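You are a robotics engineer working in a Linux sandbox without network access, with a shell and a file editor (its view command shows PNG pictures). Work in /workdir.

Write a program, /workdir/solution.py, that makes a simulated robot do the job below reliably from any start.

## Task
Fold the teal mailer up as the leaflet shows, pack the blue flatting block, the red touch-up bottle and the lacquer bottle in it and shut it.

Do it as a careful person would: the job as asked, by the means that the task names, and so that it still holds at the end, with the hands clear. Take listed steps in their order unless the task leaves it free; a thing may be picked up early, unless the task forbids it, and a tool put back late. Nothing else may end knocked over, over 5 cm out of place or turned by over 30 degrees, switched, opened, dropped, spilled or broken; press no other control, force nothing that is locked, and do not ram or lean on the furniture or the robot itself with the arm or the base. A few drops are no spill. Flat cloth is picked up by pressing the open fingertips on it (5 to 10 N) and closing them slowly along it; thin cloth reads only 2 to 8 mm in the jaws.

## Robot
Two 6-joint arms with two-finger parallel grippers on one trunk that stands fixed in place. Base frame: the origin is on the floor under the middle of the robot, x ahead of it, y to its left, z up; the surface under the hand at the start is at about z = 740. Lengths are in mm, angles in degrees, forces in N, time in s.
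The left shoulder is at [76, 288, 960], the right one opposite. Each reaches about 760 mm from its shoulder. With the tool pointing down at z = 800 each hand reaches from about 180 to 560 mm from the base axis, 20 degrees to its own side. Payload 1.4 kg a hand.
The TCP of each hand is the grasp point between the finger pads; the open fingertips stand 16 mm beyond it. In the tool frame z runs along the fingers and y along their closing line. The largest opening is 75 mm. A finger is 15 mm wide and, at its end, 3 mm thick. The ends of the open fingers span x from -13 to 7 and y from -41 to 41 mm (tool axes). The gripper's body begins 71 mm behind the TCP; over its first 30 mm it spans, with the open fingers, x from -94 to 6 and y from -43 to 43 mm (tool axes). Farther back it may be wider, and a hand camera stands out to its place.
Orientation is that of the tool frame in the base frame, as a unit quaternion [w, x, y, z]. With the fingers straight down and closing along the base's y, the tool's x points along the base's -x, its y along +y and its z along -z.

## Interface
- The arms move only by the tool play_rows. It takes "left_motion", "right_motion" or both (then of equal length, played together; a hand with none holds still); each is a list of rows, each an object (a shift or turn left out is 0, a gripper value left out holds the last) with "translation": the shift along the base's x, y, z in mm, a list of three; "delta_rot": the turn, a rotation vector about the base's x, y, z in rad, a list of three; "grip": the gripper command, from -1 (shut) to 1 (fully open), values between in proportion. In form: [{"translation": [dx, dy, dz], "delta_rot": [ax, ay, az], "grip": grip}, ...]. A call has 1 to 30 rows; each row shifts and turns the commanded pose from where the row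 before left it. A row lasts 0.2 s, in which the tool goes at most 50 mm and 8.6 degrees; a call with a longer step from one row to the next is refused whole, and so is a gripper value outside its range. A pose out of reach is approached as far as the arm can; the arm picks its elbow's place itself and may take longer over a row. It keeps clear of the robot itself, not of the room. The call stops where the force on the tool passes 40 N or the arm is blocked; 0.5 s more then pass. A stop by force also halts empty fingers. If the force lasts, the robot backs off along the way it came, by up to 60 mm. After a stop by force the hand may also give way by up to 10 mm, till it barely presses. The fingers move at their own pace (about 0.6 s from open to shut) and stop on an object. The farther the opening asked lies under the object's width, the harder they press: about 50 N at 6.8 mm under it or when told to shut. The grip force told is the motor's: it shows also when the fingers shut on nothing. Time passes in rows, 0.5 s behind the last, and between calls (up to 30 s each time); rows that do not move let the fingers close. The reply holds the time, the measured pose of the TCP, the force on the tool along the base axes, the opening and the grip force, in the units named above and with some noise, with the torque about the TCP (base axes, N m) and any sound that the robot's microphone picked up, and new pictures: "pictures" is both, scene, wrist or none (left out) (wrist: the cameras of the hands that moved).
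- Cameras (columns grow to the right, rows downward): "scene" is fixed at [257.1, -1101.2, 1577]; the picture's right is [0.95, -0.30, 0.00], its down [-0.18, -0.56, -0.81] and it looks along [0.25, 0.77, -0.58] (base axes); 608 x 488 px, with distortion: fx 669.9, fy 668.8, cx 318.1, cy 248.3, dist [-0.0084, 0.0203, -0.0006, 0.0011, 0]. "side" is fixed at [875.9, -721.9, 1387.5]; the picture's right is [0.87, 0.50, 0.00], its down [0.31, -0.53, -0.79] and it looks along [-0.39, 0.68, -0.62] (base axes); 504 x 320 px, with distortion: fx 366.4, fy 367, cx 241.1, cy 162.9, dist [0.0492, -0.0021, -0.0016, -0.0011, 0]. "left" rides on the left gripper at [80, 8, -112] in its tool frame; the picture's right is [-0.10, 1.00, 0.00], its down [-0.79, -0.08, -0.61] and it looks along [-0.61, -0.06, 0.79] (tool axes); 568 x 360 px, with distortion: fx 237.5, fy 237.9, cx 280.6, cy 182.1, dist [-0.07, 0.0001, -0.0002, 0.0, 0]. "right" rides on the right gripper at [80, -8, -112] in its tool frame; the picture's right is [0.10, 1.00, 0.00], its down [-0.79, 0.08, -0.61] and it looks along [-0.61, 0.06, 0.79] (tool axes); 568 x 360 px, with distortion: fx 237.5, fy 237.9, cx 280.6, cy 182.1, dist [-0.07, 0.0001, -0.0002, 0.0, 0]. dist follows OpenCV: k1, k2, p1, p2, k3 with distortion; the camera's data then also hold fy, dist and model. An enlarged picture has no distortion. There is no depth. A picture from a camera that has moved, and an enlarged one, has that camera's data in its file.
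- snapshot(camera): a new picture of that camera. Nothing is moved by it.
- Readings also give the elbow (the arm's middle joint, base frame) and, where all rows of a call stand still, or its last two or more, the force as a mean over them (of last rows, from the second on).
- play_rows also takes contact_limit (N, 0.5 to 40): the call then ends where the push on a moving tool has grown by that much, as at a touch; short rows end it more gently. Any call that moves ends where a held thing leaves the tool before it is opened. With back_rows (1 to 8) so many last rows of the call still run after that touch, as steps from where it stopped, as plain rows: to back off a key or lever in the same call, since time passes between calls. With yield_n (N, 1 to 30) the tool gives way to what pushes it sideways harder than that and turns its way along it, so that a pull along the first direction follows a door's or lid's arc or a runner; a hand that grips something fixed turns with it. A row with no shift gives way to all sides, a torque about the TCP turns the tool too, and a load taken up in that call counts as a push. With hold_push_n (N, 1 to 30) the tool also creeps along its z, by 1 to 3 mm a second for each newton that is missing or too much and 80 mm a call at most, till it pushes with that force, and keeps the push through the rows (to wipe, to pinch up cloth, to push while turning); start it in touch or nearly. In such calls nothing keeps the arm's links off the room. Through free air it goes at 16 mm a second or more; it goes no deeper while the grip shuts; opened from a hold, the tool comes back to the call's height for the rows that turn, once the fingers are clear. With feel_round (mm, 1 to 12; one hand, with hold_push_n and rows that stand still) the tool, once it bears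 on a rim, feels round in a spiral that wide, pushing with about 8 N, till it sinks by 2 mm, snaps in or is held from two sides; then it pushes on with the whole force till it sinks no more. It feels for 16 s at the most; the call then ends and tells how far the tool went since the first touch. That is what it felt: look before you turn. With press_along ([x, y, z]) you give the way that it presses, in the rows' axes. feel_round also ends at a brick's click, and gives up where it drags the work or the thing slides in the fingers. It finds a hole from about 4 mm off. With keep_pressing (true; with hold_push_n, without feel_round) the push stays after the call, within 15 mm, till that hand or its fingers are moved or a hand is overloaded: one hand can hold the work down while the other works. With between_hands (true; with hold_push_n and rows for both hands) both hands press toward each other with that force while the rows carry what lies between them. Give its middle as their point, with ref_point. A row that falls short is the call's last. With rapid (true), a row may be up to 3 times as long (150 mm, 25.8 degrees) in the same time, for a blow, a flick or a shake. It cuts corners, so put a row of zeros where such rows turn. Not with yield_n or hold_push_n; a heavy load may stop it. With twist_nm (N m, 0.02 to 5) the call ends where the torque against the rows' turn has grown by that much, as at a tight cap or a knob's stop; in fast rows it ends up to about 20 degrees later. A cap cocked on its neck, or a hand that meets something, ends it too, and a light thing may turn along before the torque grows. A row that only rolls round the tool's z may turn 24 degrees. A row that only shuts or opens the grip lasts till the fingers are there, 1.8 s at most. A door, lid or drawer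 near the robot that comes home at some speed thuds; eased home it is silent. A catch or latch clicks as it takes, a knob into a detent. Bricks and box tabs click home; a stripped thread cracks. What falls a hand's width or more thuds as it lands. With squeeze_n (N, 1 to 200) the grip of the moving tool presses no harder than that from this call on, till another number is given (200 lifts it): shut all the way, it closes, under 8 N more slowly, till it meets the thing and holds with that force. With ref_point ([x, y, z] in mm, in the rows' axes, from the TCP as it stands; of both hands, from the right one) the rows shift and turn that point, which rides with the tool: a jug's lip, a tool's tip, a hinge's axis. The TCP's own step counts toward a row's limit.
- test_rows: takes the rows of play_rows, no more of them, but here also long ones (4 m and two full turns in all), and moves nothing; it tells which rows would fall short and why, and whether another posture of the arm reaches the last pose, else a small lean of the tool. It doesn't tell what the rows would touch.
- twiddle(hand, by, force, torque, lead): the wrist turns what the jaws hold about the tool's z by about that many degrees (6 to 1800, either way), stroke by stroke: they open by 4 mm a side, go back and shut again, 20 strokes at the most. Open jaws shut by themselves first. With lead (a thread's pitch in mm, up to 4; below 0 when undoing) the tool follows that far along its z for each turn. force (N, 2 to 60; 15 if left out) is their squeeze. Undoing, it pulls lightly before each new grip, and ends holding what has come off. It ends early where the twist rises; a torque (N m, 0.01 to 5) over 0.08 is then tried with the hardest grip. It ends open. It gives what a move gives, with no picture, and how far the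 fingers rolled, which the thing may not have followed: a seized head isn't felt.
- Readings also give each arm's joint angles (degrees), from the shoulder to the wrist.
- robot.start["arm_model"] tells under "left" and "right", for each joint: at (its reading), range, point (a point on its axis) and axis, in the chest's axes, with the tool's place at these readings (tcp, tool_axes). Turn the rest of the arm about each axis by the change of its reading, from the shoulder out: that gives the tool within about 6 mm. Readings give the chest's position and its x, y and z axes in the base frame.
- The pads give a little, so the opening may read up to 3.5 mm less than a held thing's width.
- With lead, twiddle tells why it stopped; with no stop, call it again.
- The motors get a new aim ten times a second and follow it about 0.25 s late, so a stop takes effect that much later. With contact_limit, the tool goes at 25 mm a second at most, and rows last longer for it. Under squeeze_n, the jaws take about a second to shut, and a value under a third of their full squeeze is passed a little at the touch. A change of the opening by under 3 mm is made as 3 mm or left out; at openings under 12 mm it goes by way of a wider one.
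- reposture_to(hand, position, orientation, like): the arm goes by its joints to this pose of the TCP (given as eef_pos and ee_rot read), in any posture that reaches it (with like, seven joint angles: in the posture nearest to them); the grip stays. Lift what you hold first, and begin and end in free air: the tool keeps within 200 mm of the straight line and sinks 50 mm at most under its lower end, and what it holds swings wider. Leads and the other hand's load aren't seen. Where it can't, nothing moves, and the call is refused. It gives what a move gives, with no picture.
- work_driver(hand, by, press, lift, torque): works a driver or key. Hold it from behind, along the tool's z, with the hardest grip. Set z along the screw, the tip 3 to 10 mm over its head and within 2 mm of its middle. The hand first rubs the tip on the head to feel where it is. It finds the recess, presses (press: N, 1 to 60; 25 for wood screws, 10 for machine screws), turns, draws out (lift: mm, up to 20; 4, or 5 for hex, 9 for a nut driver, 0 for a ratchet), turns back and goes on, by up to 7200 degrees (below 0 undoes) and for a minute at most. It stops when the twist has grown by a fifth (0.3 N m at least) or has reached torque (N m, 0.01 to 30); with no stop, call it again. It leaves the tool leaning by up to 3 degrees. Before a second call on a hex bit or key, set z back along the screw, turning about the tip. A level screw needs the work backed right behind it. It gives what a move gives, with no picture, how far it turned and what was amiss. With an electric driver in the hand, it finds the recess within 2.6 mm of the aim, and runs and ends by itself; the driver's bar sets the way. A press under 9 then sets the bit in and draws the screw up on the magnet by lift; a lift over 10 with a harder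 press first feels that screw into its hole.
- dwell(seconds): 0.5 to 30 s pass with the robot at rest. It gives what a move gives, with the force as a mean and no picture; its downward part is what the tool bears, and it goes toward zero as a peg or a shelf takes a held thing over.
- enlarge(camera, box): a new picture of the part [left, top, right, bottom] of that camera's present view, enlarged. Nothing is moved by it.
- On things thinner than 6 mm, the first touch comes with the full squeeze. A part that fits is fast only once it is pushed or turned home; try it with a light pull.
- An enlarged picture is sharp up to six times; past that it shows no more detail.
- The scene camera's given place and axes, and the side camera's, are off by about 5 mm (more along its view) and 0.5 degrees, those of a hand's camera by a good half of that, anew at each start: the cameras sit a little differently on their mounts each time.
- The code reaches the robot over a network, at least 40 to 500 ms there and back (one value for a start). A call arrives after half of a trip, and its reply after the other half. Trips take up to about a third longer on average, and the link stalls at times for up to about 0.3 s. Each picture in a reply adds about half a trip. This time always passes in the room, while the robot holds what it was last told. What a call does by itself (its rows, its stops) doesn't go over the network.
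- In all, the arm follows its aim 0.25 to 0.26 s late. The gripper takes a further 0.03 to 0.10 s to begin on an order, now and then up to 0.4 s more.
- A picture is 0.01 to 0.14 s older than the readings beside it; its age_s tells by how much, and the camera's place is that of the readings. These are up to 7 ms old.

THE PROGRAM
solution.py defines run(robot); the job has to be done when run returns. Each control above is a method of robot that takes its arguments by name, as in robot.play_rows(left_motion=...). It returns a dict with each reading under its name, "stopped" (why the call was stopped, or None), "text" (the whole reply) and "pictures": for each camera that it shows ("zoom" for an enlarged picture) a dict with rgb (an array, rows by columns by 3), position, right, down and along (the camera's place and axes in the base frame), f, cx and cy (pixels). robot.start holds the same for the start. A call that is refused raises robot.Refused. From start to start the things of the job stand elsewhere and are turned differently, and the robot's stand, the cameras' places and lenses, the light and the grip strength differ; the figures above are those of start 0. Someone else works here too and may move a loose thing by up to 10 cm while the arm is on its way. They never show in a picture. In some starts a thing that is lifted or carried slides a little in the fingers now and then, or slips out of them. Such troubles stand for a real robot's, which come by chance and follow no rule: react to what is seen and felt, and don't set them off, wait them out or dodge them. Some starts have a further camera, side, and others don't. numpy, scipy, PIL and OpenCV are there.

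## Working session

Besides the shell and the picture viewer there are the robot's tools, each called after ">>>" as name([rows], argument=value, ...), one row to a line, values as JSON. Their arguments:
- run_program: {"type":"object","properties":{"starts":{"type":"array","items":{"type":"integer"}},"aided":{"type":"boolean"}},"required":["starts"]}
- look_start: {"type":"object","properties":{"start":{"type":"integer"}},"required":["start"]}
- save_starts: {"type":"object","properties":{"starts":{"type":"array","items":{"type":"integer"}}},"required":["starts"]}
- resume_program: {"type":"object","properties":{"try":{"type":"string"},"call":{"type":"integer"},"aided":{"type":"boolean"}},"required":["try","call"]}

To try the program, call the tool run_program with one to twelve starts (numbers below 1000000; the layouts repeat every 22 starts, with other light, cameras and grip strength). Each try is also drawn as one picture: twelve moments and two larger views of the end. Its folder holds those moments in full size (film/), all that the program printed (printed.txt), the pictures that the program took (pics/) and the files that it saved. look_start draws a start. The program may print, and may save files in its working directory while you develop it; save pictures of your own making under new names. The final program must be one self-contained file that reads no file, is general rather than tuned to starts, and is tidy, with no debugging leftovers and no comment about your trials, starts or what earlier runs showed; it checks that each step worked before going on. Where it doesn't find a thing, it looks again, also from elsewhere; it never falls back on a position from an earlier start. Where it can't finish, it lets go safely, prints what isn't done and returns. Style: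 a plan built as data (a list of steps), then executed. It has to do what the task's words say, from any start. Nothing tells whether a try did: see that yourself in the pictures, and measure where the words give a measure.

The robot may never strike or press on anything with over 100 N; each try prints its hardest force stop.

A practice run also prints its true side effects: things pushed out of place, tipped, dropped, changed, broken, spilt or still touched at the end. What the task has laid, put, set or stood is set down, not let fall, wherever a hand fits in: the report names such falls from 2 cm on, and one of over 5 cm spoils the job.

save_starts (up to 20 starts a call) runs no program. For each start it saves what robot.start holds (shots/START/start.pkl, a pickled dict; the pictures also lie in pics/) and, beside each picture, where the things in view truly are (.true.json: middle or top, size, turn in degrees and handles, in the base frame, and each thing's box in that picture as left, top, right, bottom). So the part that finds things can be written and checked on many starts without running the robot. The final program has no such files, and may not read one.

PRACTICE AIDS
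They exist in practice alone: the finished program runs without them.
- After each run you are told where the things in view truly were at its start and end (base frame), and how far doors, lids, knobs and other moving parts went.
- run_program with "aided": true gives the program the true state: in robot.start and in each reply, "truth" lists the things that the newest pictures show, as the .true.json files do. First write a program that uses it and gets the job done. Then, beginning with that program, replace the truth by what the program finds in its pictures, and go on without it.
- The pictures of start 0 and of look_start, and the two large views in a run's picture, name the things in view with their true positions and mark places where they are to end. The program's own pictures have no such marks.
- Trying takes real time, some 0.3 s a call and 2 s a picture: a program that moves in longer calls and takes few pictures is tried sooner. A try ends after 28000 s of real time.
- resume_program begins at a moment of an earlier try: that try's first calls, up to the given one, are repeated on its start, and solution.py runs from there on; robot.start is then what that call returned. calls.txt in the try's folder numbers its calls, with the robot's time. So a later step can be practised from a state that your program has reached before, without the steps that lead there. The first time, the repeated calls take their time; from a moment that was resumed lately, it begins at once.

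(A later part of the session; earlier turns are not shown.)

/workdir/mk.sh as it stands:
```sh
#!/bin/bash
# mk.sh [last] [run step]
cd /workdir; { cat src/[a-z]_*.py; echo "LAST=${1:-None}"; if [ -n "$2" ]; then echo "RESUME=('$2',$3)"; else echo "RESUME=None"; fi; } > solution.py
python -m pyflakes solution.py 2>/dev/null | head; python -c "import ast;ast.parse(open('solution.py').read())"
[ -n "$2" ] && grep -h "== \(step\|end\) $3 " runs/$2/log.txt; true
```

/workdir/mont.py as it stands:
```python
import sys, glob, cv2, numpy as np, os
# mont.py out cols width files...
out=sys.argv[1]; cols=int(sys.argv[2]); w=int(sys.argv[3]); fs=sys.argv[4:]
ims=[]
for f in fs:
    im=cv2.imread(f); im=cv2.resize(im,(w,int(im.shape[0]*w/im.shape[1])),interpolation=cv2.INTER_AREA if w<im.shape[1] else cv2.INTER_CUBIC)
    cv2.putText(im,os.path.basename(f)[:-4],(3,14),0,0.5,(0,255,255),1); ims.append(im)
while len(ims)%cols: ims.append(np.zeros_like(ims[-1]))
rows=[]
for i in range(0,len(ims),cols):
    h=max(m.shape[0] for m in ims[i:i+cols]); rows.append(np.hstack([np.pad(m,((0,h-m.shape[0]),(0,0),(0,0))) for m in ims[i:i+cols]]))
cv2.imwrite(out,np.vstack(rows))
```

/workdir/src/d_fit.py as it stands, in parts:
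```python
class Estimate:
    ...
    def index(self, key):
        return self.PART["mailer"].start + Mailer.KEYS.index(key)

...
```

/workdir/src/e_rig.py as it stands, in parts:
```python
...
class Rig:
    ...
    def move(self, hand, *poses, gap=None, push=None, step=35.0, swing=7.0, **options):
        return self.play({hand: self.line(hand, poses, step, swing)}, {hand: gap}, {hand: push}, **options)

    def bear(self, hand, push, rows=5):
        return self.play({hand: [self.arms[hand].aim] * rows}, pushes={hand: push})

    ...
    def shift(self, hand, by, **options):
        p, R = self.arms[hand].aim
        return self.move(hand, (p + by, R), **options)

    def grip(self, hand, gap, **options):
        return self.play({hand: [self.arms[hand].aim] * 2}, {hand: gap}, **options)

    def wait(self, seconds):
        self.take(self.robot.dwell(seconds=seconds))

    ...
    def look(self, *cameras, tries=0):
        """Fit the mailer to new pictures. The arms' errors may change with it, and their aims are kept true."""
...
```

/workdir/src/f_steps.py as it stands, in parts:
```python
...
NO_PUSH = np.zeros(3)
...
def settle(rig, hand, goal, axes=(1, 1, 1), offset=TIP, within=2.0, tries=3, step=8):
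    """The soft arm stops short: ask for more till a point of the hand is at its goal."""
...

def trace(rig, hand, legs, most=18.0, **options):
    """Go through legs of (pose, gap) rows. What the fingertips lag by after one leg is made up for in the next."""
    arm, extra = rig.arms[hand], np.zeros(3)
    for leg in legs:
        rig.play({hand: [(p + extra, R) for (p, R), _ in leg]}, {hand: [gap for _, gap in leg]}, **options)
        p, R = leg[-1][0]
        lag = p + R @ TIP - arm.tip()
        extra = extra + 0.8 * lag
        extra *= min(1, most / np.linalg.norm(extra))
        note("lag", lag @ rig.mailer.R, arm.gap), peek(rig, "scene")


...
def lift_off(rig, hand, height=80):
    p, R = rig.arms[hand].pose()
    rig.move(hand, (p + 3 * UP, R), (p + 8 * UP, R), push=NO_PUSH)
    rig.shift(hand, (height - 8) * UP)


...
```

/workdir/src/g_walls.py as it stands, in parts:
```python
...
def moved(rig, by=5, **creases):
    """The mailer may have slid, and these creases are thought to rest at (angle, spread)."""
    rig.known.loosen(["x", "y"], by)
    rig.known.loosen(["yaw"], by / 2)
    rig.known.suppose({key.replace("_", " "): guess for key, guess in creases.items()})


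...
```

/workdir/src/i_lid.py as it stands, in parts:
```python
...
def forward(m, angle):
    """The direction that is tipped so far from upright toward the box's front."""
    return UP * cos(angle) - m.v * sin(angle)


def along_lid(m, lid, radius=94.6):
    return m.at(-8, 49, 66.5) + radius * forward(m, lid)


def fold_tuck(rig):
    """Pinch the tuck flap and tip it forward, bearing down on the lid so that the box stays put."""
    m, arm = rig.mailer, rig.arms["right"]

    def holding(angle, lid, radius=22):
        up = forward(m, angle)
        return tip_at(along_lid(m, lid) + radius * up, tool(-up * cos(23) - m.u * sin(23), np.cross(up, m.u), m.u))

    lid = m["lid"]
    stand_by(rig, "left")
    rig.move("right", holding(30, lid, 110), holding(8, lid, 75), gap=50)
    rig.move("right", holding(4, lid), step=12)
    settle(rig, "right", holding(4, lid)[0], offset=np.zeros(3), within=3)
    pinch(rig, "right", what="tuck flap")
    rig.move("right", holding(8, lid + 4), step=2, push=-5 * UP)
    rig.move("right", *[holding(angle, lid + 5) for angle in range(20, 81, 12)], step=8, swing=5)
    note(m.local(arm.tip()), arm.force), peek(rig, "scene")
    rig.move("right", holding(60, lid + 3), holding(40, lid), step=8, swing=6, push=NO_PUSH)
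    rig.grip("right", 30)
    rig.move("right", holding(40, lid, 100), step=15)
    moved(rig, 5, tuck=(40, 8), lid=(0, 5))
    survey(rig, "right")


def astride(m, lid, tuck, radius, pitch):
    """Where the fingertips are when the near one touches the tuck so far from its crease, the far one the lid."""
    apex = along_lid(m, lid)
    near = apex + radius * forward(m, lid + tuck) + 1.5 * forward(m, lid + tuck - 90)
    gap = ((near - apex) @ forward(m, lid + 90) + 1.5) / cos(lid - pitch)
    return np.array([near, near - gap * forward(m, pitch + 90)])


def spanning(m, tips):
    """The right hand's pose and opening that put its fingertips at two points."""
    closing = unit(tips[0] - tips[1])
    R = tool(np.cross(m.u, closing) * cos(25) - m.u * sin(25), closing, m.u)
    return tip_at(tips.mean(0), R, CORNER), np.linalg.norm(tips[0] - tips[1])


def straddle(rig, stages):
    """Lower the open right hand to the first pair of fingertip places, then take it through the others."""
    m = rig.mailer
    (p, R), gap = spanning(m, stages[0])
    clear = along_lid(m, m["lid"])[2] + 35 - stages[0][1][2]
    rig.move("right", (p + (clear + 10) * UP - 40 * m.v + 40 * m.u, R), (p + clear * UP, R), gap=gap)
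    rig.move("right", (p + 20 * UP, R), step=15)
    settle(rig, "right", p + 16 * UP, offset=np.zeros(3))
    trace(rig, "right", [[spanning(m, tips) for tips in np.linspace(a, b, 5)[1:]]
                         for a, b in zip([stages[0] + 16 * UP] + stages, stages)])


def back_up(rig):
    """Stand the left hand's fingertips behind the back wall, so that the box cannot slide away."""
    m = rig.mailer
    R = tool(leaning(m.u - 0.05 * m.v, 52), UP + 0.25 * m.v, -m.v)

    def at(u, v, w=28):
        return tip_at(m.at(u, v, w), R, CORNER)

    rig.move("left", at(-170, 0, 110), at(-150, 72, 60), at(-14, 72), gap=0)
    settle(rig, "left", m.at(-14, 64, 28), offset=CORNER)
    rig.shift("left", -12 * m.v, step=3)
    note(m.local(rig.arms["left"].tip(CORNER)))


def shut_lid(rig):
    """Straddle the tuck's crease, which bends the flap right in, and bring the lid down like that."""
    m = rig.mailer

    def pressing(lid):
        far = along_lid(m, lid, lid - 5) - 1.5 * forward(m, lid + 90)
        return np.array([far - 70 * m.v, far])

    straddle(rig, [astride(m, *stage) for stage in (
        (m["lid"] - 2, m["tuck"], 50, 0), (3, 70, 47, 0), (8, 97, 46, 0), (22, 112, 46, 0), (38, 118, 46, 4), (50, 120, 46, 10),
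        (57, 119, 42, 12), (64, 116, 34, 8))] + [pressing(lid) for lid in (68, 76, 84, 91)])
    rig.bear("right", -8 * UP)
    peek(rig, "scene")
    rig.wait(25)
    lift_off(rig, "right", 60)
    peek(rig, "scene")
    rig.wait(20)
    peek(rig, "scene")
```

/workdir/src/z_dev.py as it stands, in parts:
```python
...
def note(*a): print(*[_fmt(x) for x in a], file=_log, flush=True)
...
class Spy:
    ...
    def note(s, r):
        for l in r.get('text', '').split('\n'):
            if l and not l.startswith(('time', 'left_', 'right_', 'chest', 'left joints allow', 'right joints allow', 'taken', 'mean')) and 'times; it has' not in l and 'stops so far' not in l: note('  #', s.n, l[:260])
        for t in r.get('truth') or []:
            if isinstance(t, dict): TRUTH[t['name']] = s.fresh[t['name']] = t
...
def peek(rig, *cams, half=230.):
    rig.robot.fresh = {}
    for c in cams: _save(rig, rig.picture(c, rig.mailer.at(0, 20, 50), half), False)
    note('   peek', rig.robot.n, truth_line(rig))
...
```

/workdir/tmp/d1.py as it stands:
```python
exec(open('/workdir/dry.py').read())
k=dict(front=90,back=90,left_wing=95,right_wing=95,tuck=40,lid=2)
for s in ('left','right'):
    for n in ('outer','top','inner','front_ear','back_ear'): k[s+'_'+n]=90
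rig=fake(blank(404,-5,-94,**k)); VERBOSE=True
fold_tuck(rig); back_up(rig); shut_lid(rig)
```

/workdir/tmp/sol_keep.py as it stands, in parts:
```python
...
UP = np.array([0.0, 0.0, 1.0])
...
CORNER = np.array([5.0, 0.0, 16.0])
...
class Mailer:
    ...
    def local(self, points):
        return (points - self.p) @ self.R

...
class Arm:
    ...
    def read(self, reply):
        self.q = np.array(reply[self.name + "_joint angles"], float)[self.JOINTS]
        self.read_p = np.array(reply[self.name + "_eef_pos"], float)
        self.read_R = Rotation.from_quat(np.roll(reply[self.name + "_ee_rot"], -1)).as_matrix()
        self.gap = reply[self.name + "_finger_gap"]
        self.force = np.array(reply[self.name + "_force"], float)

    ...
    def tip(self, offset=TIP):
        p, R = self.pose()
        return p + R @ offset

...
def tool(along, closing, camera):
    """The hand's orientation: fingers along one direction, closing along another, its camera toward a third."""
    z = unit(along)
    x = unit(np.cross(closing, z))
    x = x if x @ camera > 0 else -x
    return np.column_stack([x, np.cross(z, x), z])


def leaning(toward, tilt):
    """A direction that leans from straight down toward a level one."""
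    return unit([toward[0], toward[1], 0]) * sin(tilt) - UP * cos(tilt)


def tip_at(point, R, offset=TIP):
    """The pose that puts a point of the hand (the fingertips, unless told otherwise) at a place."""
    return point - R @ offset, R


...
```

>>> resume_program(try="058_start8", call=479, aided=true)

```text
start 8: the program ran to its end; ended at 967 s after 53 calls; force stops 0; side effects: kit box lid is still touched; picture: runs/061_start8/film.png
truly, at the start (base frame, mm): teal mailer middle [442.0, 18.0, 741.0], turned 162.0 degrees; blue flatting block middle [456.0, -307.0, 750.0], turned -114.0 degrees; teal mailer inside top [440.0, 15.0, 743.0], turned 162.0 degrees; red touch-up bottle middle [403.0, 218.0, 760.0], turned 129.0 degrees; lacquer bottle middle [560.0, 326.0, 760.0], turned -149.0 degrees; teal mailer right lid wing middle [298.0, -103.0, 741.0], turned to 0.0 degrees (shut 90.0, open 0.0); teal mailer right back ear middle [318.0, -25.0, 741.0], turned to 0.0 degrees (shut 90.0, open 0.0); teal mailer right front ear middle [368.0, 127.0, 741.0], turned to -0.0 degrees (shut 90.0, open 0.0); teal mailer lid middle [391.0, -135.0, 741.0], turned to -0.0 degrees (shut 90.0, open 0.0); teal mailer back wall middle [416.0, -59.0, 741.0], turned to -0.0 degrees (shut 90.0, open 0.0); teal mailer tuck flap middle [367.0, -207.0, 741.0], turned to -0.0 degrees (shut 90.0, open 0.0); teal mailer right wall top middle [295.0, 67.0, 741.0], turned to -0.0 degrees (shut 90.0, open 0.0); teal mailer right outer wall middle [329.0, 56.0, 741.0], turned to -0.0 degrees (shut 90.0, open 0.0); teal mailer right inner wall middle [262.0, 78.0, 741.0], turned to -0.0 degrees (shut 90.0, open 0.0); teal mailer front wall middle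 [467.0, 95.0, 741.0], turned to 0.0 degrees (shut 90.0, open 0.0); teal mailer left lid wing middle [484.0, -165.0, 741.0], turned to 0.0 degrees (shut 90.0, open 0.0)
truly, at the end (base frame, mm): teal mailer middle [381.0, 2.0, 741.0], turned -86.0 degrees; blue flatting block middle [375.0, -25.0, 753.0], turned -176.0 degrees; teal mailer inside top [385.0, 2.0, 743.0], turned -86.0 degrees; red touch-up bottle middle [367.0, 36.0, 763.0], turned 117.0 degrees; lacquer bottle middle [407.0, 36.0, 763.0], turned -149.0 degrees; teal mailer tuck flap middle [392.0, 3.0, 919.0], turned to 37.9 degrees (shut 90.0, open 0.0); teal mailer back wall middle [429.0, 6.0, 774.0], turned to 91.0 degrees (shut 90.0, open 0.0); teal mailer lid middle [421.0, 5.0, 853.0], turned to 8.5 degrees (shut 90.0, open 0.0); teal mailer left lid wing middle [393.0, 75.0, 849.0], turned to 96.8 degrees (shut 90.0, open 0.0); teal mailer left back ear middle [402.0, 87.0, 772.0], turned to 89.4 degrees (shut 90.0, open 0.0); teal mailer right lid wing middle [404.0, -66.0, 849.0], turned to 101.6 degrees (shut 90.0, open 0.0); teal mailer left wall top middle [375.0, 85.0, 807.0], turned to 89.8 degrees (shut 90.0, open 0.0); teal mailer left inner wall middle [375.0, 81.0, 775.0], turned to 89.6 degrees (shut 90.0, open 0.0); teal mailer left outer wall middle [375.0, 88.0, 774.0], turned to 89.6 degrees (shut 90.0, open 0.0); teal mailer front wall middle [332.0, -2.0, 774.0], turned to 90.1 degrees (shut 90.0, open 0.0); teal mailer right wall top middle [387.0, -80.0, 806.0], turned to 91.0 degrees (shut 90.0, open 0.0)
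truly, parts that move: teal mailer right lid wing turns from 90 (shut) to 0 (open) degrees: 0 at the start, 0 to 101.9 on the way, 101.6 at the end; teal mailer right back ear turns from 90 (shut) to 0 (open) degrees: 0 at the start, 0 to 0 on the way, 0 at the end; teal mailer right front ear turns from 90 (shut) to 0 (open) degrees: -0 at the start, -0 to -0 on the way, -0 at the end; teal mailer lid turns from 90 (shut) to 0 (open) degrees: -0 at the start, -2 to 18.9 on the way, 8.5 at the end; teal mailer back wall turns from 90 (shut) to 0 (open) degrees: -0 at the start, -0 to 91.2 on the way, 91 at the end; teal mailer tuck flap turns from 90 (shut) to 0 (open) degrees: -0 at the start, -1.2 to 71.9 on the way, 37.9 at the end; teal mailer right wall top turns from 90 (shut) to 0 (open) degrees: -0 at the start, -0 to 91.4 on the way, 91 at the end; teal mailer right outer wall turns from 90 (shut) to 0 (open) degrees: -0 at the start, -0 to 89.6 on the way, 89.6 at the end
```

```bash
cd /workdir && ./lg; python mont.py m.jpg 4 400 $(ls runs/061*/v*_scene.jpg | tail -12)
```

```text
--- 061_start8
== step 45 fold_tuck [] call 479
pinch 2.1
[ -7.6 16.3 163.5] [-1.4 -0.5 5.6]
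peek 487 [419.0, 2.0, 742.0] y-94.0 t0 back=90 LW=97 lid=8 RW=102 tuck=72
look 493 [0.28 0.35] [408.6 -1.8 740. 0. -0. -95. ] front=89 back=90 lid=5 tuck=40 LW=81 RW=97 | true [418.0, 2.0, 741.0] y-94.0 t0 back=90 LW=97 lid=3 RW=102 tuck=35
== step 46 back_up [] call 493
[-13.8 54.2 30.6]
== step 47 shut_lid [] call 497
lag [-0.7 1.2 3.3] 33.0
peek 502 [418.0, -2.0, 741.0] y-89.0 t0 back=90 LW=97 lid=2 RW=102 tuck=27
lag [-0.4 -0.5 1. ] 45.0
peek 504 [418.0, -2.0, 741.0] y-89.0 t0 back=90 LW=97 lid=2 RW=102 tuck=27
lag [ 1.6 -1.8 -2.3] 48.1
peek 506 [418.0, -2.0, 741.0] y-89.0 t0 back=90 LW=97 lid=4 RW=102 tuck=27
lag [ 3.4 -6.3 -5.9] 48.1
peek 508 [417.0, -2.0, 742.0] y-89.0 t0 back=91 LW=97 lid=8 RW=102 tuck=32
lag [ 4.4 -10.1 -14.5] 51.5
peek 510 [415.0, -2.0, 741.0] y-89.0 t0 back=91 LW=97 lid=9 RW=102 tuck=49
lag [ 5.8 -9.8 -14.5] 55.1
peek 512 [415.0, -2.0, 741.0] y-89.0 t0 back=91 LW=97 lid=14 RW=102 tuck=64
lag [ 5.6 -11.1 -16. ] 55.4
peek 514 [415.0, -1.0, 741.0] y-89.0 t0 back=91 LW=97 lid=15 RW=102 tuck=68
lag [ 6. -11.2 -16. ] 58.8
peek 516 [415.0, -1.0, 741.0] y-89.0 t0 back=91 LW=97 lid=15 RW=102 tuck=70
lag [ 11.7 -16.9 -5.5] 69.9
peek 518 [395.0, 2.0, 741.0] y-86.0 t0 back=91 LW=97 lid=15 RW=102 tuck=62
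lag [ 9.9 -16.1 -11.5] 69.9
peek 520 [383.0, 1.0, 741.0] y-85.0 t0 back=91 LW=97 lid=15 RW=102 tuck=62
lag [ 10.9 -23.6 -17.7] 70.2
peek 522 [382.0, 1.0, 741.0] y-85.0 t0 back=91 LW=97 lid=17 RW=102 tuck=63
lag [ 11.9 -29.8 -24.4] 70.5
peek 524 [381.0, 2.0, 741.0] y-85.0 t0 back=91 LW=97 lid=18 RW=102 tuck=66
peek 526 [381.0, 2.0, 741.0] y-85.0 t0 back=91 LW=97 lid=19 RW=102 tuck=68
# 528 stopped in row 3 (right hand): the held thing left the tool; the commanded pose is now the measured one
peek 530 [381.0, 2.0, 741.0] y-86.0 t0 back=91 LW=97 lid=8 RW=102 tuck=38
peek 532 [381.0, 2.0, 741.0] y-86.0 t0 back=91 LW=97 lid=8 RW=102 tuck=38
== end 48 call 532
```

View /workdir/m.jpg

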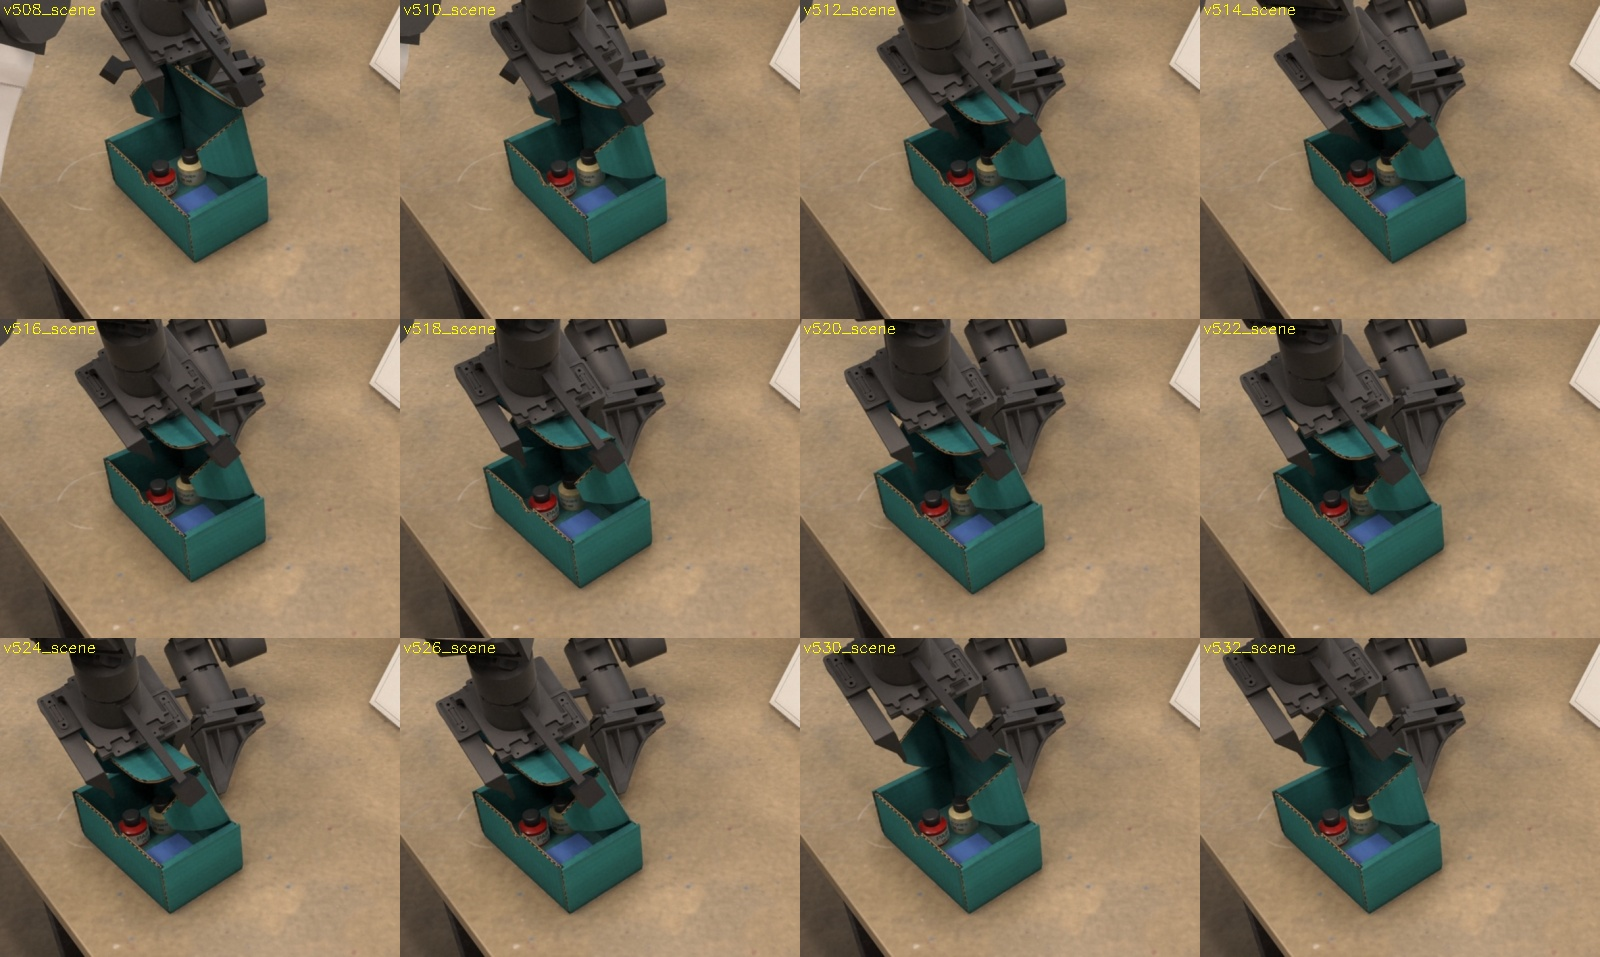

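```bash
cd /workdir && python - <<'E'
s=open('src/i_lid.py').read()
s=s.replace('''    rig.move("right", *[holding(angle, lid + 5) for angle in range(20, 81, 12)], step=8, swing=5)
    note(m.local(arm.tip()), arm.force), peek(rig, "scene")
    rig.move("right", holding(60, lid + 3), holding(40, lid), step=8, swing=6, push=NO_PUSH)
    rig.grip("right", 30)
    rig.move("right", holding(40, lid, 100), step=15)
    moved(rig, 5, tuck=(40, 8), lid=(0, 5))''','''    rig.move("right", *[holding(angle, lid + 3) for angle in range(24, 85, 12)], step=8, swing=5)
    note(m.local(arm.tip()), arm.force), peek(rig, "scene")
    rig.wait(20)
    rig.move("right", holding(65, lid + 2), holding(48, lid), step=8, swing=6, push=NO_PUSH)
    rig.grip("right", 30)
    rig.move("right", holding(48, lid, 100), step=15)
    moved(rig, 5, tuck=(45, 8), lid=(0, 5))''')
i,j=s.index('    R = tool(leaning(m.u - 0.05'),s.index('def shut_lid')
s=s[:i]+'''
    def at(u, v, w, round_by):
        return tip_at(m.at(u, v, w), tool(leaning(m.u - round_by * m.v, 50), UP + 0.1 * m.v, -m.v), CORNER)

    rig.move("left", at(-170, 0, 110, -0.1), at(-150, 78, 60, -0.05), at(-60, 78, 35, 0.05), at(-10, 70, 28, 0.14), gap=0)
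    settle(rig, "left", m.at(-10, 62, 28), offset=CORNER)
    rig.shift("left", -12 * m.v, step=3)
    note(m.local(rig.arms["left"].tip(CORNER)))
    moved(rig, 3)
    rig.look("right", "scene")


'''+s[j:]
s=s.replace('(m["lid"] - 2, m["tuck"], 50, 0), (3, 70, 47, 0), (8, 97, 46, 0)','(m["lid"] - 2, m["tuck"], 40, 0), (3, 72, 42, 0), (8, 97, 45, 0)')
s=s.replace('''    rig.move("right", (p + (clear + 10) * UP - 40 * m.v + 40 * m.u, R), (p + clear * UP, R), gap=gap)
    rig.move("right", (p + 20 * UP, R), step=15)
    settle(rig, "right", p + 16 * UP, offset=np.zeros(3))
    trace(rig, "right", [[spanning(m, tips) for tips in np.linspace(a, b, 5)[1:]]
                         for a, b in zip([stages[0] + 16 * UP] + stages, stages)])''','''    rig.move("right", (p + 42 * UP - 60 * m.v + 70 * m.u, R), (p + 42 * UP + 30 * m.u, R), (p + 30 * UP, R), gap=gap)
    settle(rig, "right", p + 22 * UP, offset=np.zeros(3))
    trace(rig, "right", [[spanning(m, tips) for tips in np.linspace(a, b, 5)[1:]]
                         for a, b in zip([stages[0] + 22 * UP] + stages, stages)])''').replace('''    clear = along_lid(m, m["lid"])[2] + 35 - stages[0][1][2]
''','')
s=s.replace('''    lift_off(rig, "right", 60)
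    peek(rig, "scene")
    rig.wait(20)''','''    lift_off(rig, "right", 60)
    peek(rig, "scene")
    rig.shift("left", 20 * m.v)
    rig.wait(20)''')
open('src/i_lid.py','w').write(s)
E
sed -i 's/tuck=40/tuck=45/' tmp/d1.py; python tmp/d1.py | head -16; ./mk.sh None 058_start8 45
```

```text
fold_tuck>stand_by       l mg 19 tip[-159. -160.  215.] 
fold_tuck                r mg 19 tip[ -8.  35. 235.] fin:HAND=38 rail:HAND=44
fold_tuck                r mg 23 tip[ -8.  44. 183.] tip:tuck=-1 fin:tuck=-1
fold_tuck>pinch          r mg 27 tip[ -8.  44. 183.] 
fold_tuck                r mg 29 tip[ -8.  36. 182.] fin:tuck=10
fold_tuck                r mg 10 tip[ -8.  19. 163.] tip:tuck=-1 fin:tuck=-1
fold_tuck                r mg 21 tip[ -8.  29. 176.] fin:tuck=-1 tip:tuck=-1
fold_tuck                r mg 57 tip[ -8.  29. 176.] 
fold_tuck                r mg 56 tip[ -8. -29. 228.] rail:HAND=19 fin:HAND=28 body:HAND=41
fold_tuck>survey         r mg 29 tip[139. -75. 167.] fin:HAND=35 rail:HAND=28
back_up                  l mg 30 tip[-10.  75.  28.] 
back_up>settle           l mg 39 tip[-10.  67.  28.] 
back_up                  l mg 39 tip[-10.  55.  28.] fin:back=0 fin:lid=4 fin:LO=5 tip:back=-1 fin:LBE=6 fin:LW=7 fin:LI=9 rail:back=9 rail:lid=8 rail:LW=8 rail:LO=8
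shut_lid>straddle        r mg 12 tip[-13.  40. 223.] 
straddle>settle          r mg 15 tip[-13.  40. 215.] 
straddle>trace           r mg 17 tip[-13.  40. 193.] tip:tuck=1 fin:tuck=10
== end 45 call 479
```

>>> resume_program(try="058_start8", call=479, aided=true)

```text
start 8: the program ran to its end; ended at 992 s after 59 calls; force stops 0; side effects: none; picture: runs/062_start8/film.png
truly, at the start (base frame, mm): teal mailer middle [442.0, 18.0, 741.0], turned 162.0 degrees; blue flatting block middle [456.0, -307.0, 750.0], turned -114.0 degrees; teal mailer inside top [440.0, 15.0, 743.0], turned 162.0 degrees; red touch-up bottle middle [403.0, 218.0, 760.0], turned 129.0 degrees; lacquer bottle middle [560.0, 326.0, 760.0], turned -149.0 degrees; teal mailer right lid wing middle [298.0, -103.0, 741.0], turned to 0.0 degrees (shut 90.0, open 0.0); teal mailer right back ear middle [318.0, -25.0, 741.0], turned to 0.0 degrees (shut 90.0, open 0.0); teal mailer right front ear middle [368.0, 127.0, 741.0], turned to -0.0 degrees (shut 90.0, open 0.0); teal mailer lid middle [391.0, -135.0, 741.0], turned to -0.0 degrees (shut 90.0, open 0.0); teal mailer back wall middle [416.0, -59.0, 741.0], turned to -0.0 degrees (shut 90.0, open 0.0); teal mailer tuck flap middle [367.0, -207.0, 741.0], turned to -0.0 degrees (shut 90.0, open 0.0); teal mailer right wall top middle [295.0, 67.0, 741.0], turned to -0.0 degrees (shut 90.0, open 0.0); teal mailer right outer wall middle [329.0, 56.0, 741.0], turned to -0.0 degrees (shut 90.0, open 0.0); teal mailer right inner wall middle [262.0, 78.0, 741.0], turned to -0.0 degrees (shut 90.0, open 0.0); teal mailer front wall middle [467.0, 95.0, 741.0], turned to 0.0 degrees (shut 90.0, open 0.0);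 teal mailer left lid wing middle [484.0, -165.0, 741.0], turned to 0.0 degrees (shut 90.0, open 0.0)
truly, at the end (base frame, mm): teal mailer middle [382.0, 2.0, 741.0], turned -94.0 degrees; blue flatting block middle [372.0, -25.0, 753.0], turned 177.0 degrees; red touch-up bottle middle [371.0, 39.0, 763.0], turned 110.0 degrees; lacquer bottle middle [411.0, 34.0, 763.0], turned -156.0 degrees; teal mailer tuck flap middle [328.0, 5.0, 851.0], turned to 61.3 degrees (shut 90.0, open 0.0); teal mailer lid middle [392.0, 1.0, 835.0], turned to 52.0 degrees (shut 90.0, open 0.0); teal mailer back wall middle [430.0, -1.0, 774.0], turned to 91.2 degrees (shut 90.0, open 0.0); teal mailer left lid wing middle [382.0, 74.0, 816.0], turned to 95.9 degrees (shut 90.0, open 0.0); teal mailer right lid wing middle [374.0, -67.0, 816.0], turned to 101.5 degrees (shut 90.0, open 0.0); teal mailer front wall middle [333.0, 5.0, 774.0], turned to 90.6 degrees (shut 90.0, open 0.0); teal mailer left wall top middle [387.0, 85.0, 807.0], turned to 89.4 degrees (shut 90.0, open 0.0); teal mailer right wall top middle [377.0, -81.0, 806.0], turned to 90.5 degrees (shut 90.0, open 0.0); teal mailer left inner wall middle [387.0, 81.0, 775.0], turned to 90.0 degrees (shut 90.0, open 0.0); teal mailer left outer wall middle [387.0, 88.0, 774.0], turned to 89.6 degrees (shut 90.0, open 0.0); teal mailer right inner wall middle [377.0, -77.0, 775.0], turned to 88.9 degrees (shut 90.0, open 0.0); teal mailer right outer wall middle [377.0, -84.0, 774.0], turned to 89.6 degrees (shut 90.0, open 0.0)
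truly, parts that move: teal mailer right lid wing turns from 90 (shut) to 0 (open) degrees: 0 at the start, 0 to 101.9 on the way, 101.5 at the end; teal mailer right back ear turns from 90 (shut) to 0 (open) degrees: 0 at the start, 0 to 0 on the way, 0 at the end; teal mailer right front ear turns from 90 (shut) to 0 (open) degrees: -0 at the start, -0 to -0 on the way, -0 at the end; teal mailer lid turns from 90 (shut) to 0 (open) degrees: -0 at the start, -0 to 84.8 on the way, 52 at the end; teal mailer back wall turns from 90 (shut) to 0 (open) degrees: -0 at the start, -0 to 91.2 on the way, 91.2 at the end; teal mailer tuck flap turns from 90 (shut) to 0 (open) degrees: -0 at the start, -1.2 to 115 on the way, 61.3 at the end; teal mailer right wall top turns from 90 (shut) to 0 (open) degrees: -0 at the start, -0 to 91.4 on the way, 90.5 at the end; teal mailer right outer wall turns from 90 (shut) to 0 (open) degrees: -0 at the start, -0 to 89.6 on the way, 89.6 at the end
```

```bash
cd /workdir && ./lg; python mont.py m.jpg 4 400 $(ls runs/062*/v*_scene.jpg | tail -12)
```

```text
--- 062_start8
== step 45 fold_tuck [] call 479
pinch 2.1
[ -7.1 20.1 162.3] [-1.4 -0.3 5.5]
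peek 487 [419.0, 1.0, 743.0] y-93.0 t1 back=90 LW=97 lid=8 RW=102 tuck=78
look 494 [0.28 0.34] [409.5 -2. 740. 0. -0. -95.2] front=89 back=90 lid=4 tuck=44 LW=81 RW=97 | true [419.0, 2.0, 741.0] y-94.0 t0 back=90 LW=97 RW=102 tuck=45
== step 46 back_up [] call 494
[-10.7 50.6 26.9]
look 501 [0.27 0.34] [408. -1.9 740. 0. -0. -95. ] front=89 back=90 lid=4 tuck=45 LW=81 RW=97 | true [418.0, 2.0, 741.0] y-94.0 t0 back=90 LW=97
== step 47 shut_lid [] call 501
lag [ 0.5 -0.4 -0.1] 30.2
peek 507 [417.0, 2.0, 741.0] y-94.0 t0 back=90 LW=97 lid=3 RW=102 tuck=47
lag [ 0.5 -1.6 -4.9] 40.8
peek 509 [417.0, 2.0, 741.0] y-94.0 t0 back=90 LW=97 lid=8 RW=102 tuck=59
lag [ 0.1 1.3 -6.2] 47.1
peek 511 [417.0, 2.0, 741.0] y-94.0 t0 back=91 LW=97 lid=14 RW=102 tuck=84
lag [ 1.3 1.5 -0.9] 47.1
peek 513 [418.0, 2.0, 741.0] y-94.0 t0 back=91 LW=97 lid=20 RW=102 tuck=115
lag [ 1.6 0.9 -12.2] 51.0
peek 515 [418.0, 2.0, 741.0] y-94.0 t0 back=91 LW=97 lid=27 RW=102 tuck=115
lag [2.8 1.8 0.4] 55.1
peek 517 [421.0, 3.0, 741.0] y-94.0 t0 back=90 LW=96 lid=55 RW=102 tuck=115
lag [ 3.3 -1.2 -2. ] 55.4
peek 519 [421.0, 3.0, 742.0] y-94.0 t1 back=90 LW=96 lid=59 RW=102 tuck=115
lag [ 3.5 -2.5 -3.9] 59.0
peek 521 [422.0, 3.0, 742.0] y-94.0 t0 back=90 LW=96 lid=57 RW=102 tuck=115
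lag [ 3.7 -17.7 5.3] 70.7
peek 523 [408.0, 1.0, 741.0] y-94.0 t0 back=91 LW=96 lid=53 RW=102 tuck=108
lag [ 1.3 -5.4 -2.1] 70.2
peek 525 [387.0, 0.0, 741.0] y-94.0 t0 back=91 LW=96 lid=53 RW=102 tuck=101
lag [ 2. -11.4 -6.9] 70.5
peek 527 [386.0, 0.0, 741.0] y-94.0 t0 back=91 LW=96 lid=60 RW=102 tuck=96
lag [ 3.4 -11.9 -8.2] 70.2
peek 529 [383.0, 2.0, 741.0] y-94.0 t0 back=91 LW=96 lid=75 RW=102 tuck=78
peek 531 [382.0, 2.0, 741.0] y-94.0 t0 back=91 LW=96 lid=84 RW=102 tuck=59
peek 535 [382.0, 2.0, 741.0] y-94.0 t0 back=91 LW=96 lid=52 RW=102 tuck=61
peek 538 [382.0, 2.0, 741.0] y-94.0 t0 back=91 LW=96 lid=52 RW=102 tuck=61
== end 48 call 538
```

View /workdir/m.jpg

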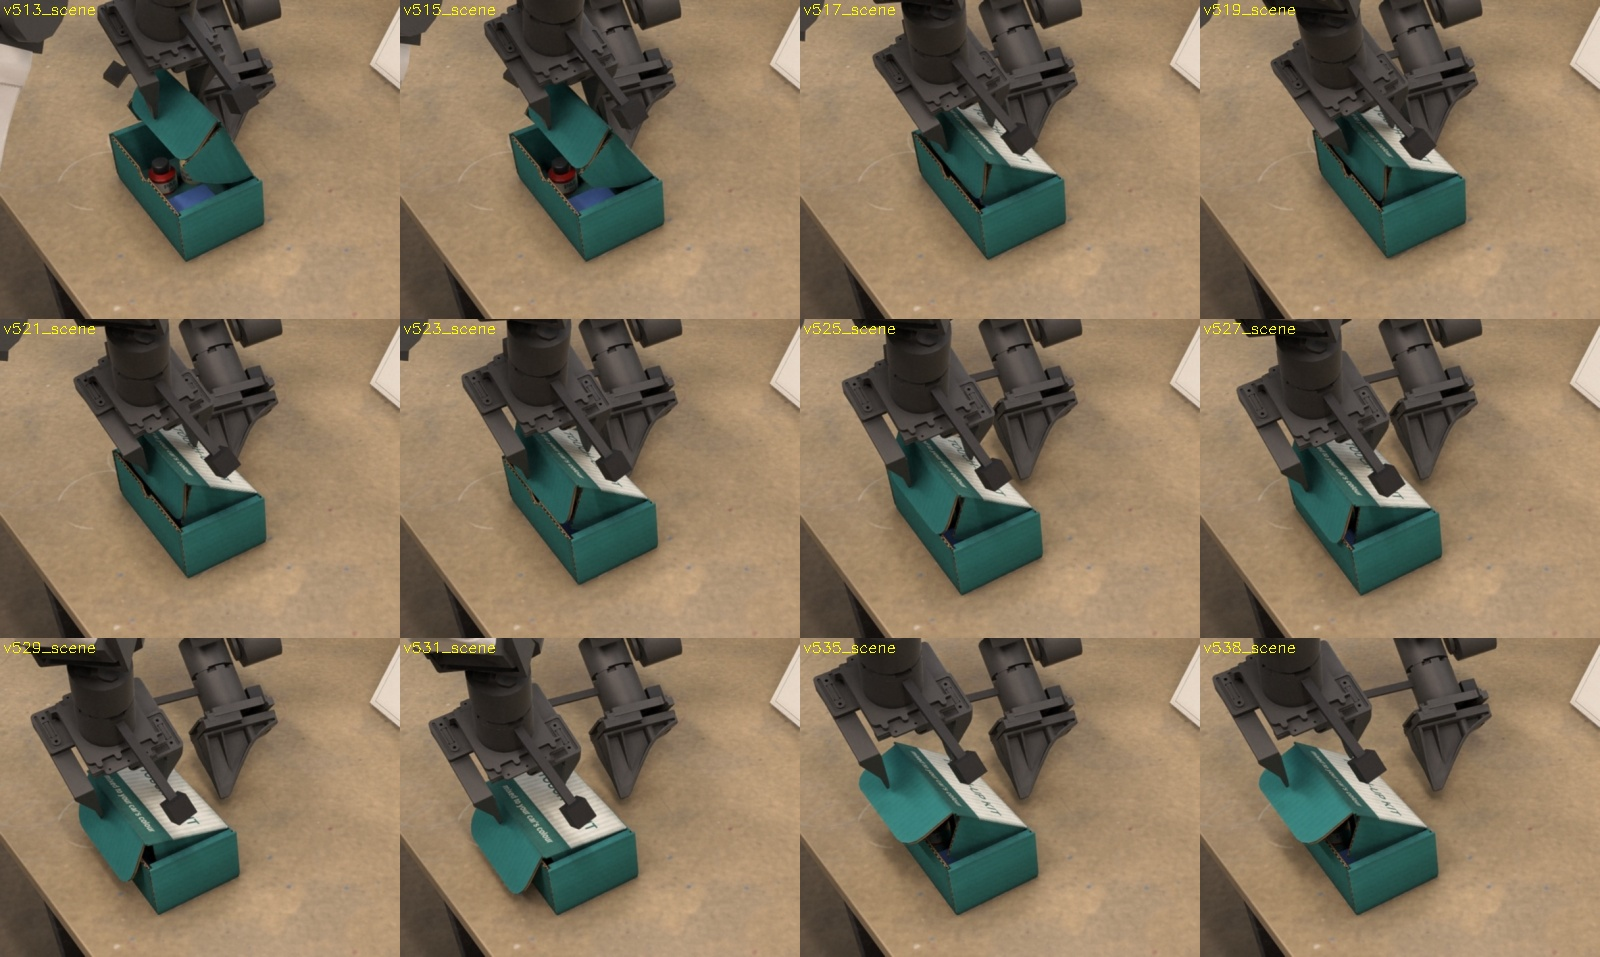

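```bash
cd /workdir && python - <<'E'
s=open('src/i_lid.py').read()
i,j=s.index('def astride'),s.index('def spanning')
s=s[:i]+s[j:]
i=s.index('def shut_lid')
s=s[:i]+'''def shut_lid(rig):
    """Straddle the tuck's crease, which bends the flap right in, and bring the lid down like that."""
    m = rig.mailer

    def on_tuck(lid, tuck, radius):
        return along_lid(m, lid) + radius * forward(m, lid + tuck) + 1.5 * forward(m, lid + tuck - 90)

    def on_lid(lid, radius=56):
        return along_lid(m, lid, radius) - 1.5 * forward(m, lid + 90)

    def level(near):
        return near, near + (53 - m.local(near)[1]) * m.v

    stages = [level(on_tuck(m["lid"] - 2, m["tuck"], 40)), level(on_tuck(2, 72, 42)), (on_tuck(8, 97, 45), on_lid(8, 84))]
    stages += [(on_tuck(lid, tuck, near), on_lid(lid, far)) for lid, tuck, near, far in (
        (22, 110, 46, 68), (37, 115, 46, 60), (50, 118, 46, 57), (60, 118, 40, 56), (70, 112, 28, 56))]
    stages += [(m.at(-8, v, w), on_lid(lid)) for lid, v, w in ((78, -56, 74), (85, -68, 72), (91, -72, 68))]
    straddle(rig, np.array(stages))
    rig.bear("right", -8 * UP)
    peek(rig, "scene")
    rig.wait(25)
    lift_off(rig, "right", 60)
    peek(rig, "scene")
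    rig.shift("left", 20 * m.v)
    rig.wait(20)
    peek(rig, "scene")
'''
s=s.replace("zip([stages[0] + 22 * UP] + stages, stages)","zip([stages[0] + 22 * UP, *stages], stages)")
open('src/i_lid.py','w').write(s)
E
sed -i 's/def trace(rig, hand, legs, most=18.0/def trace(rig, hand, legs, most=28.0/' src/f_steps.py
python tmp/d1.py | tail -16| sed -E 's/ (fin|tip|rail):(tuck|lid)=[-0-9]+//g'; ./mk.sh None 062_start8 47
```

```text
straddle>settle          r mg 15 tip[-13.  40. 215.] 
straddle>trace           r mg 17 tip[-13.  40. 193.]
straddle>trace           r mg 23 tip[-13.  29. 176.]
straddle>trace           r mg 29 tip[-13.  15. 152.]
straddle>trace           r mg 39 tip[-13.   1. 129.]
straddle>trace           r mg 54 tip[-13.  -9. 111.]
straddle>trace           r mg 57 tip[-13. -15.  95.]
straddle>trace           r mg 54 tip[-13. -18.  87.] 
straddle>trace           r mg 55 tip[-13. -23.  81.] 
straddle>trace           r mg 62 tip[-13. -31.  79.]
straddle>trace           r mg 58 tip[-13. -37.  75.]
straddle>trace           r mg 57 tip[-13. -39.  70.]
shut_lid                 r mg 57 tip[-13. -39.  70.]
shut_lid>lift_off        r mg 56 tip[-13. -39.  78.]
shut_lid>lift_off        r mg 46 tip[-13. -39. 130.]
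shut_lid                 l mg 39 tip[-10.  75.  28.] 
== step 47 shut_lid [] call 501
```

>>> resume_program(try="062_start8", call=501, aided=true)

```text
start 8: the program ran to its end; ended at 991 s after 35 calls; force stops 0; side effects: none; picture: runs/063_start8/film.png
truly, at the start (base frame, mm): teal mailer middle [442.0, 18.0, 741.0], turned 162.0 degrees; blue flatting block middle [456.0, -307.0, 750.0], turned -114.0 degrees; teal mailer inside top [440.0, 15.0, 743.0], turned 162.0 degrees; red touch-up bottle middle [403.0, 218.0, 760.0], turned 129.0 degrees; lacquer bottle middle [560.0, 326.0, 760.0], turned -149.0 degrees; teal mailer right lid wing middle [298.0, -103.0, 741.0], turned to 0.0 degrees (shut 90.0, open 0.0); teal mailer right back ear middle [318.0, -25.0, 741.0], turned to 0.0 degrees (shut 90.0, open 0.0); teal mailer right front ear middle [368.0, 127.0, 741.0], turned to -0.0 degrees (shut 90.0, open 0.0); teal mailer lid middle [391.0, -135.0, 741.0], turned to -0.0 degrees (shut 90.0, open 0.0); teal mailer back wall middle [416.0, -59.0, 741.0], turned to -0.0 degrees (shut 90.0, open 0.0); teal mailer tuck flap middle [367.0, -207.0, 741.0], turned to -0.0 degrees (shut 90.0, open 0.0); teal mailer right wall top middle [295.0, 67.0, 741.0], turned to -0.0 degrees (shut 90.0, open 0.0); teal mailer right outer wall middle [329.0, 56.0, 741.0], turned to -0.0 degrees (shut 90.0, open 0.0); teal mailer right inner wall middle [262.0, 78.0, 741.0], turned to -0.0 degrees (shut 90.0, open 0.0); teal mailer front wall middle [467.0, 95.0, 741.0], turned to 0.0 degrees (shut 90.0, open 0.0); teal mailer left lid wing middle [484.0, -165.0, 741.0], turned to 0.0 degrees (shut 90.0, open 0.0)
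truly, at the end (base frame, mm): teal mailer middle [419.0, 0.0, 741.0], turned -95.0 degrees; blue flatting block middle [406.0, -26.0, 753.0], turned 175.0 degrees; teal mailer inside top [423.0, -1.0, 743.0], turned -95.0 degrees; red touch-up bottle middle [407.0, 36.0, 763.0], turned 109.0 degrees; lacquer bottle middle [447.0, 30.0, 763.0], turned -157.0 degrees; teal mailer back wall middle [467.0, -5.0, 774.0], turned to 91.2 degrees (shut 90.0, open 0.0); teal mailer lid middle [419.0, 0.0, 804.0], turned to 91.5 degrees (shut 90.0, open 0.0); teal mailer left lid wing middle [427.0, 71.0, 781.0], turned to 96.8 degrees (shut 90.0, open 0.0); teal mailer left inner wall middle [426.0, 78.0, 775.0], turned to 90.0 degrees (shut 90.0, open 0.0); teal mailer front wall middle [370.0, 4.0, 774.0], turned to 89.2 degrees (shut 90.0, open 0.0); teal mailer tuck flap middle [373.0, 4.0, 773.0], turned to 88.1 degrees (shut 90.0, open 0.0); teal mailer left outer wall middle [426.0, 85.0, 774.0], turned to 89.6 degrees (shut 90.0, open 0.0); teal mailer left wall top middle [426.0, 82.0, 807.0], turned to 89.3 degrees (shut 90.0, open 0.0); teal mailer right wall top middle [412.0, -83.0, 806.0], turned to 90.4 degrees (shut 90.0, open 0.0); teal mailer right lid wing middle [415.0, -70.0, 781.0], turned to 101.5 degrees (shut 90.0, open 0.0); teal mailer right front ear middle [384.0, -80.0, 773.0], turned to 89.4 degrees (shut 90.0, open 0.0)
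truly, parts that move: teal mailer right lid wing turns from 90 (shut) to 0 (open) degrees: 0 at the start, 0 to 101.9 on the way, 101.5 at the end; teal mailer right back ear turns from 90 (shut) to 0 (open) degrees: 0 at the start, 0 to 0 on the way, 0 at the end; teal mailer right front ear turns from 90 (shut) to 0 (open) degrees: -0 at the start, -0 to 89.4 on the way, 89.4 at the end; teal mailer lid turns from 90 (shut) to 0 (open) degrees: -0 at the start, -0 to 91.5 on the way, 91.5 at the end; teal mailer back wall turns from 90 (shut) to 0 (open) degrees: -0 at the start, -0 to 91.2 on the way, 91.2 at the end; teal mailer tuck flap turns from 90 (shut) to 0 (open) degrees: -0 at the start, -1.2 to 115 on the way, 88.1 at the end; teal mailer right wall top turns from 90 (shut) to 0 (open) degrees: -0 at the start, -0 to 91.4 on the way, 90.4 at the end; teal mailer right outer wall turns from 90 (shut) to 0 (open) degrees: -0 at the start, -0 to 89.6 on the way, 89.6 at the end
```

```bash
cd /workdir && ./lg; python mont.py m.jpg 4 400 $(ls runs/063*/v*_scene.jpg | tail -12)
```

```text
--- 063_start8
== step 47 shut_lid [] call 501
lag [0.3 0. 1. ] 34.1
peek 507 [417.0, 2.0, 741.0] y-94.0 t0 back=90 LW=97 lid=4 RW=102 tuck=47
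lag [ 0.6 -2.5 -5.8] 47.1
peek 509 [417.0, 2.0, 741.0] y-94.0 t0 back=90 LW=97 lid=6 RW=102 tuck=58
lag [ 0.5 1.8 -6.2] 47.1
peek 511 [417.0, 2.0, 741.0] y-94.0 t0 back=91 LW=97 lid=14 RW=102 tuck=84
lag [0.1 5.5 1.4] 47.3
peek 513 [418.0, 2.0, 741.0] y-94.0 t0 back=91 LW=97 lid=25 RW=102 tuck=108
lag [ 0.9 1.6 -0.5] 46.5
peek 515 [418.0, 2.0, 741.0] y-94.0 t0 back=91 LW=97 lid=37 RW=102 tuck=115
# 516 stopped in row 3 (right hand): the held thing left the tool; the commanded pose is now the measured one
lag [ 3.4 1.4 -3.3] 46.3
peek 517 [420.0, 3.0, 741.0] y-94.0 t0 back=91 LW=97 lid=50 RW=102 tuck=115
# 518 stopped in row 4 (right hand): the held thing left the tool; the commanded pose is now the measured one
lag [ 5.2 -1.4 1.7] 43.2
peek 519 [424.0, 5.0, 741.0] y-94.0 t0 back=90 LW=97 lid=66 RW=102 tuck=115
lag [ 4.2 -6.9 -5.2] 41.1
peek 521 [425.0, 5.0, 741.0] y-94.0 t0 back=90 LW=97 lid=65 RW=102 tuck=114
lag [ 3.3 -10.5 -2. ] 51.5
peek 523 [425.0, 5.0, 741.0] y-94.0 t0 back=91 LW=97 lid=74 RW=102 tuck=102
lag [-0.3 -8.9 -0.1] 61.6
peek 525 [423.0, 2.0, 741.0] y-94.0 t0 back=91 LW=97 lid=82 RW=102 tuck=97
lag [-0.7 -5.6 -0.7] 65.0
peek 527 [420.0, 1.0, 741.0] y-95.0 t0 back=91 LW=97 lid=88 RW=102 tuck=92
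peek 529 [419.0, 0.0, 741.0] y-95.0 t0 back=91 LW=97 lid=92 RW=102 tuck=88
peek 533 [419.0, 0.0, 741.0] y-95.0 t0 back=91 LW=97 lid=92 RW=102 tuck=88
peek 536 [419.0, 0.0, 741.0] y-95.0 t0 back=91 LW=97 lid=92 RW=102 tuck=88
== end 48 call 536
```

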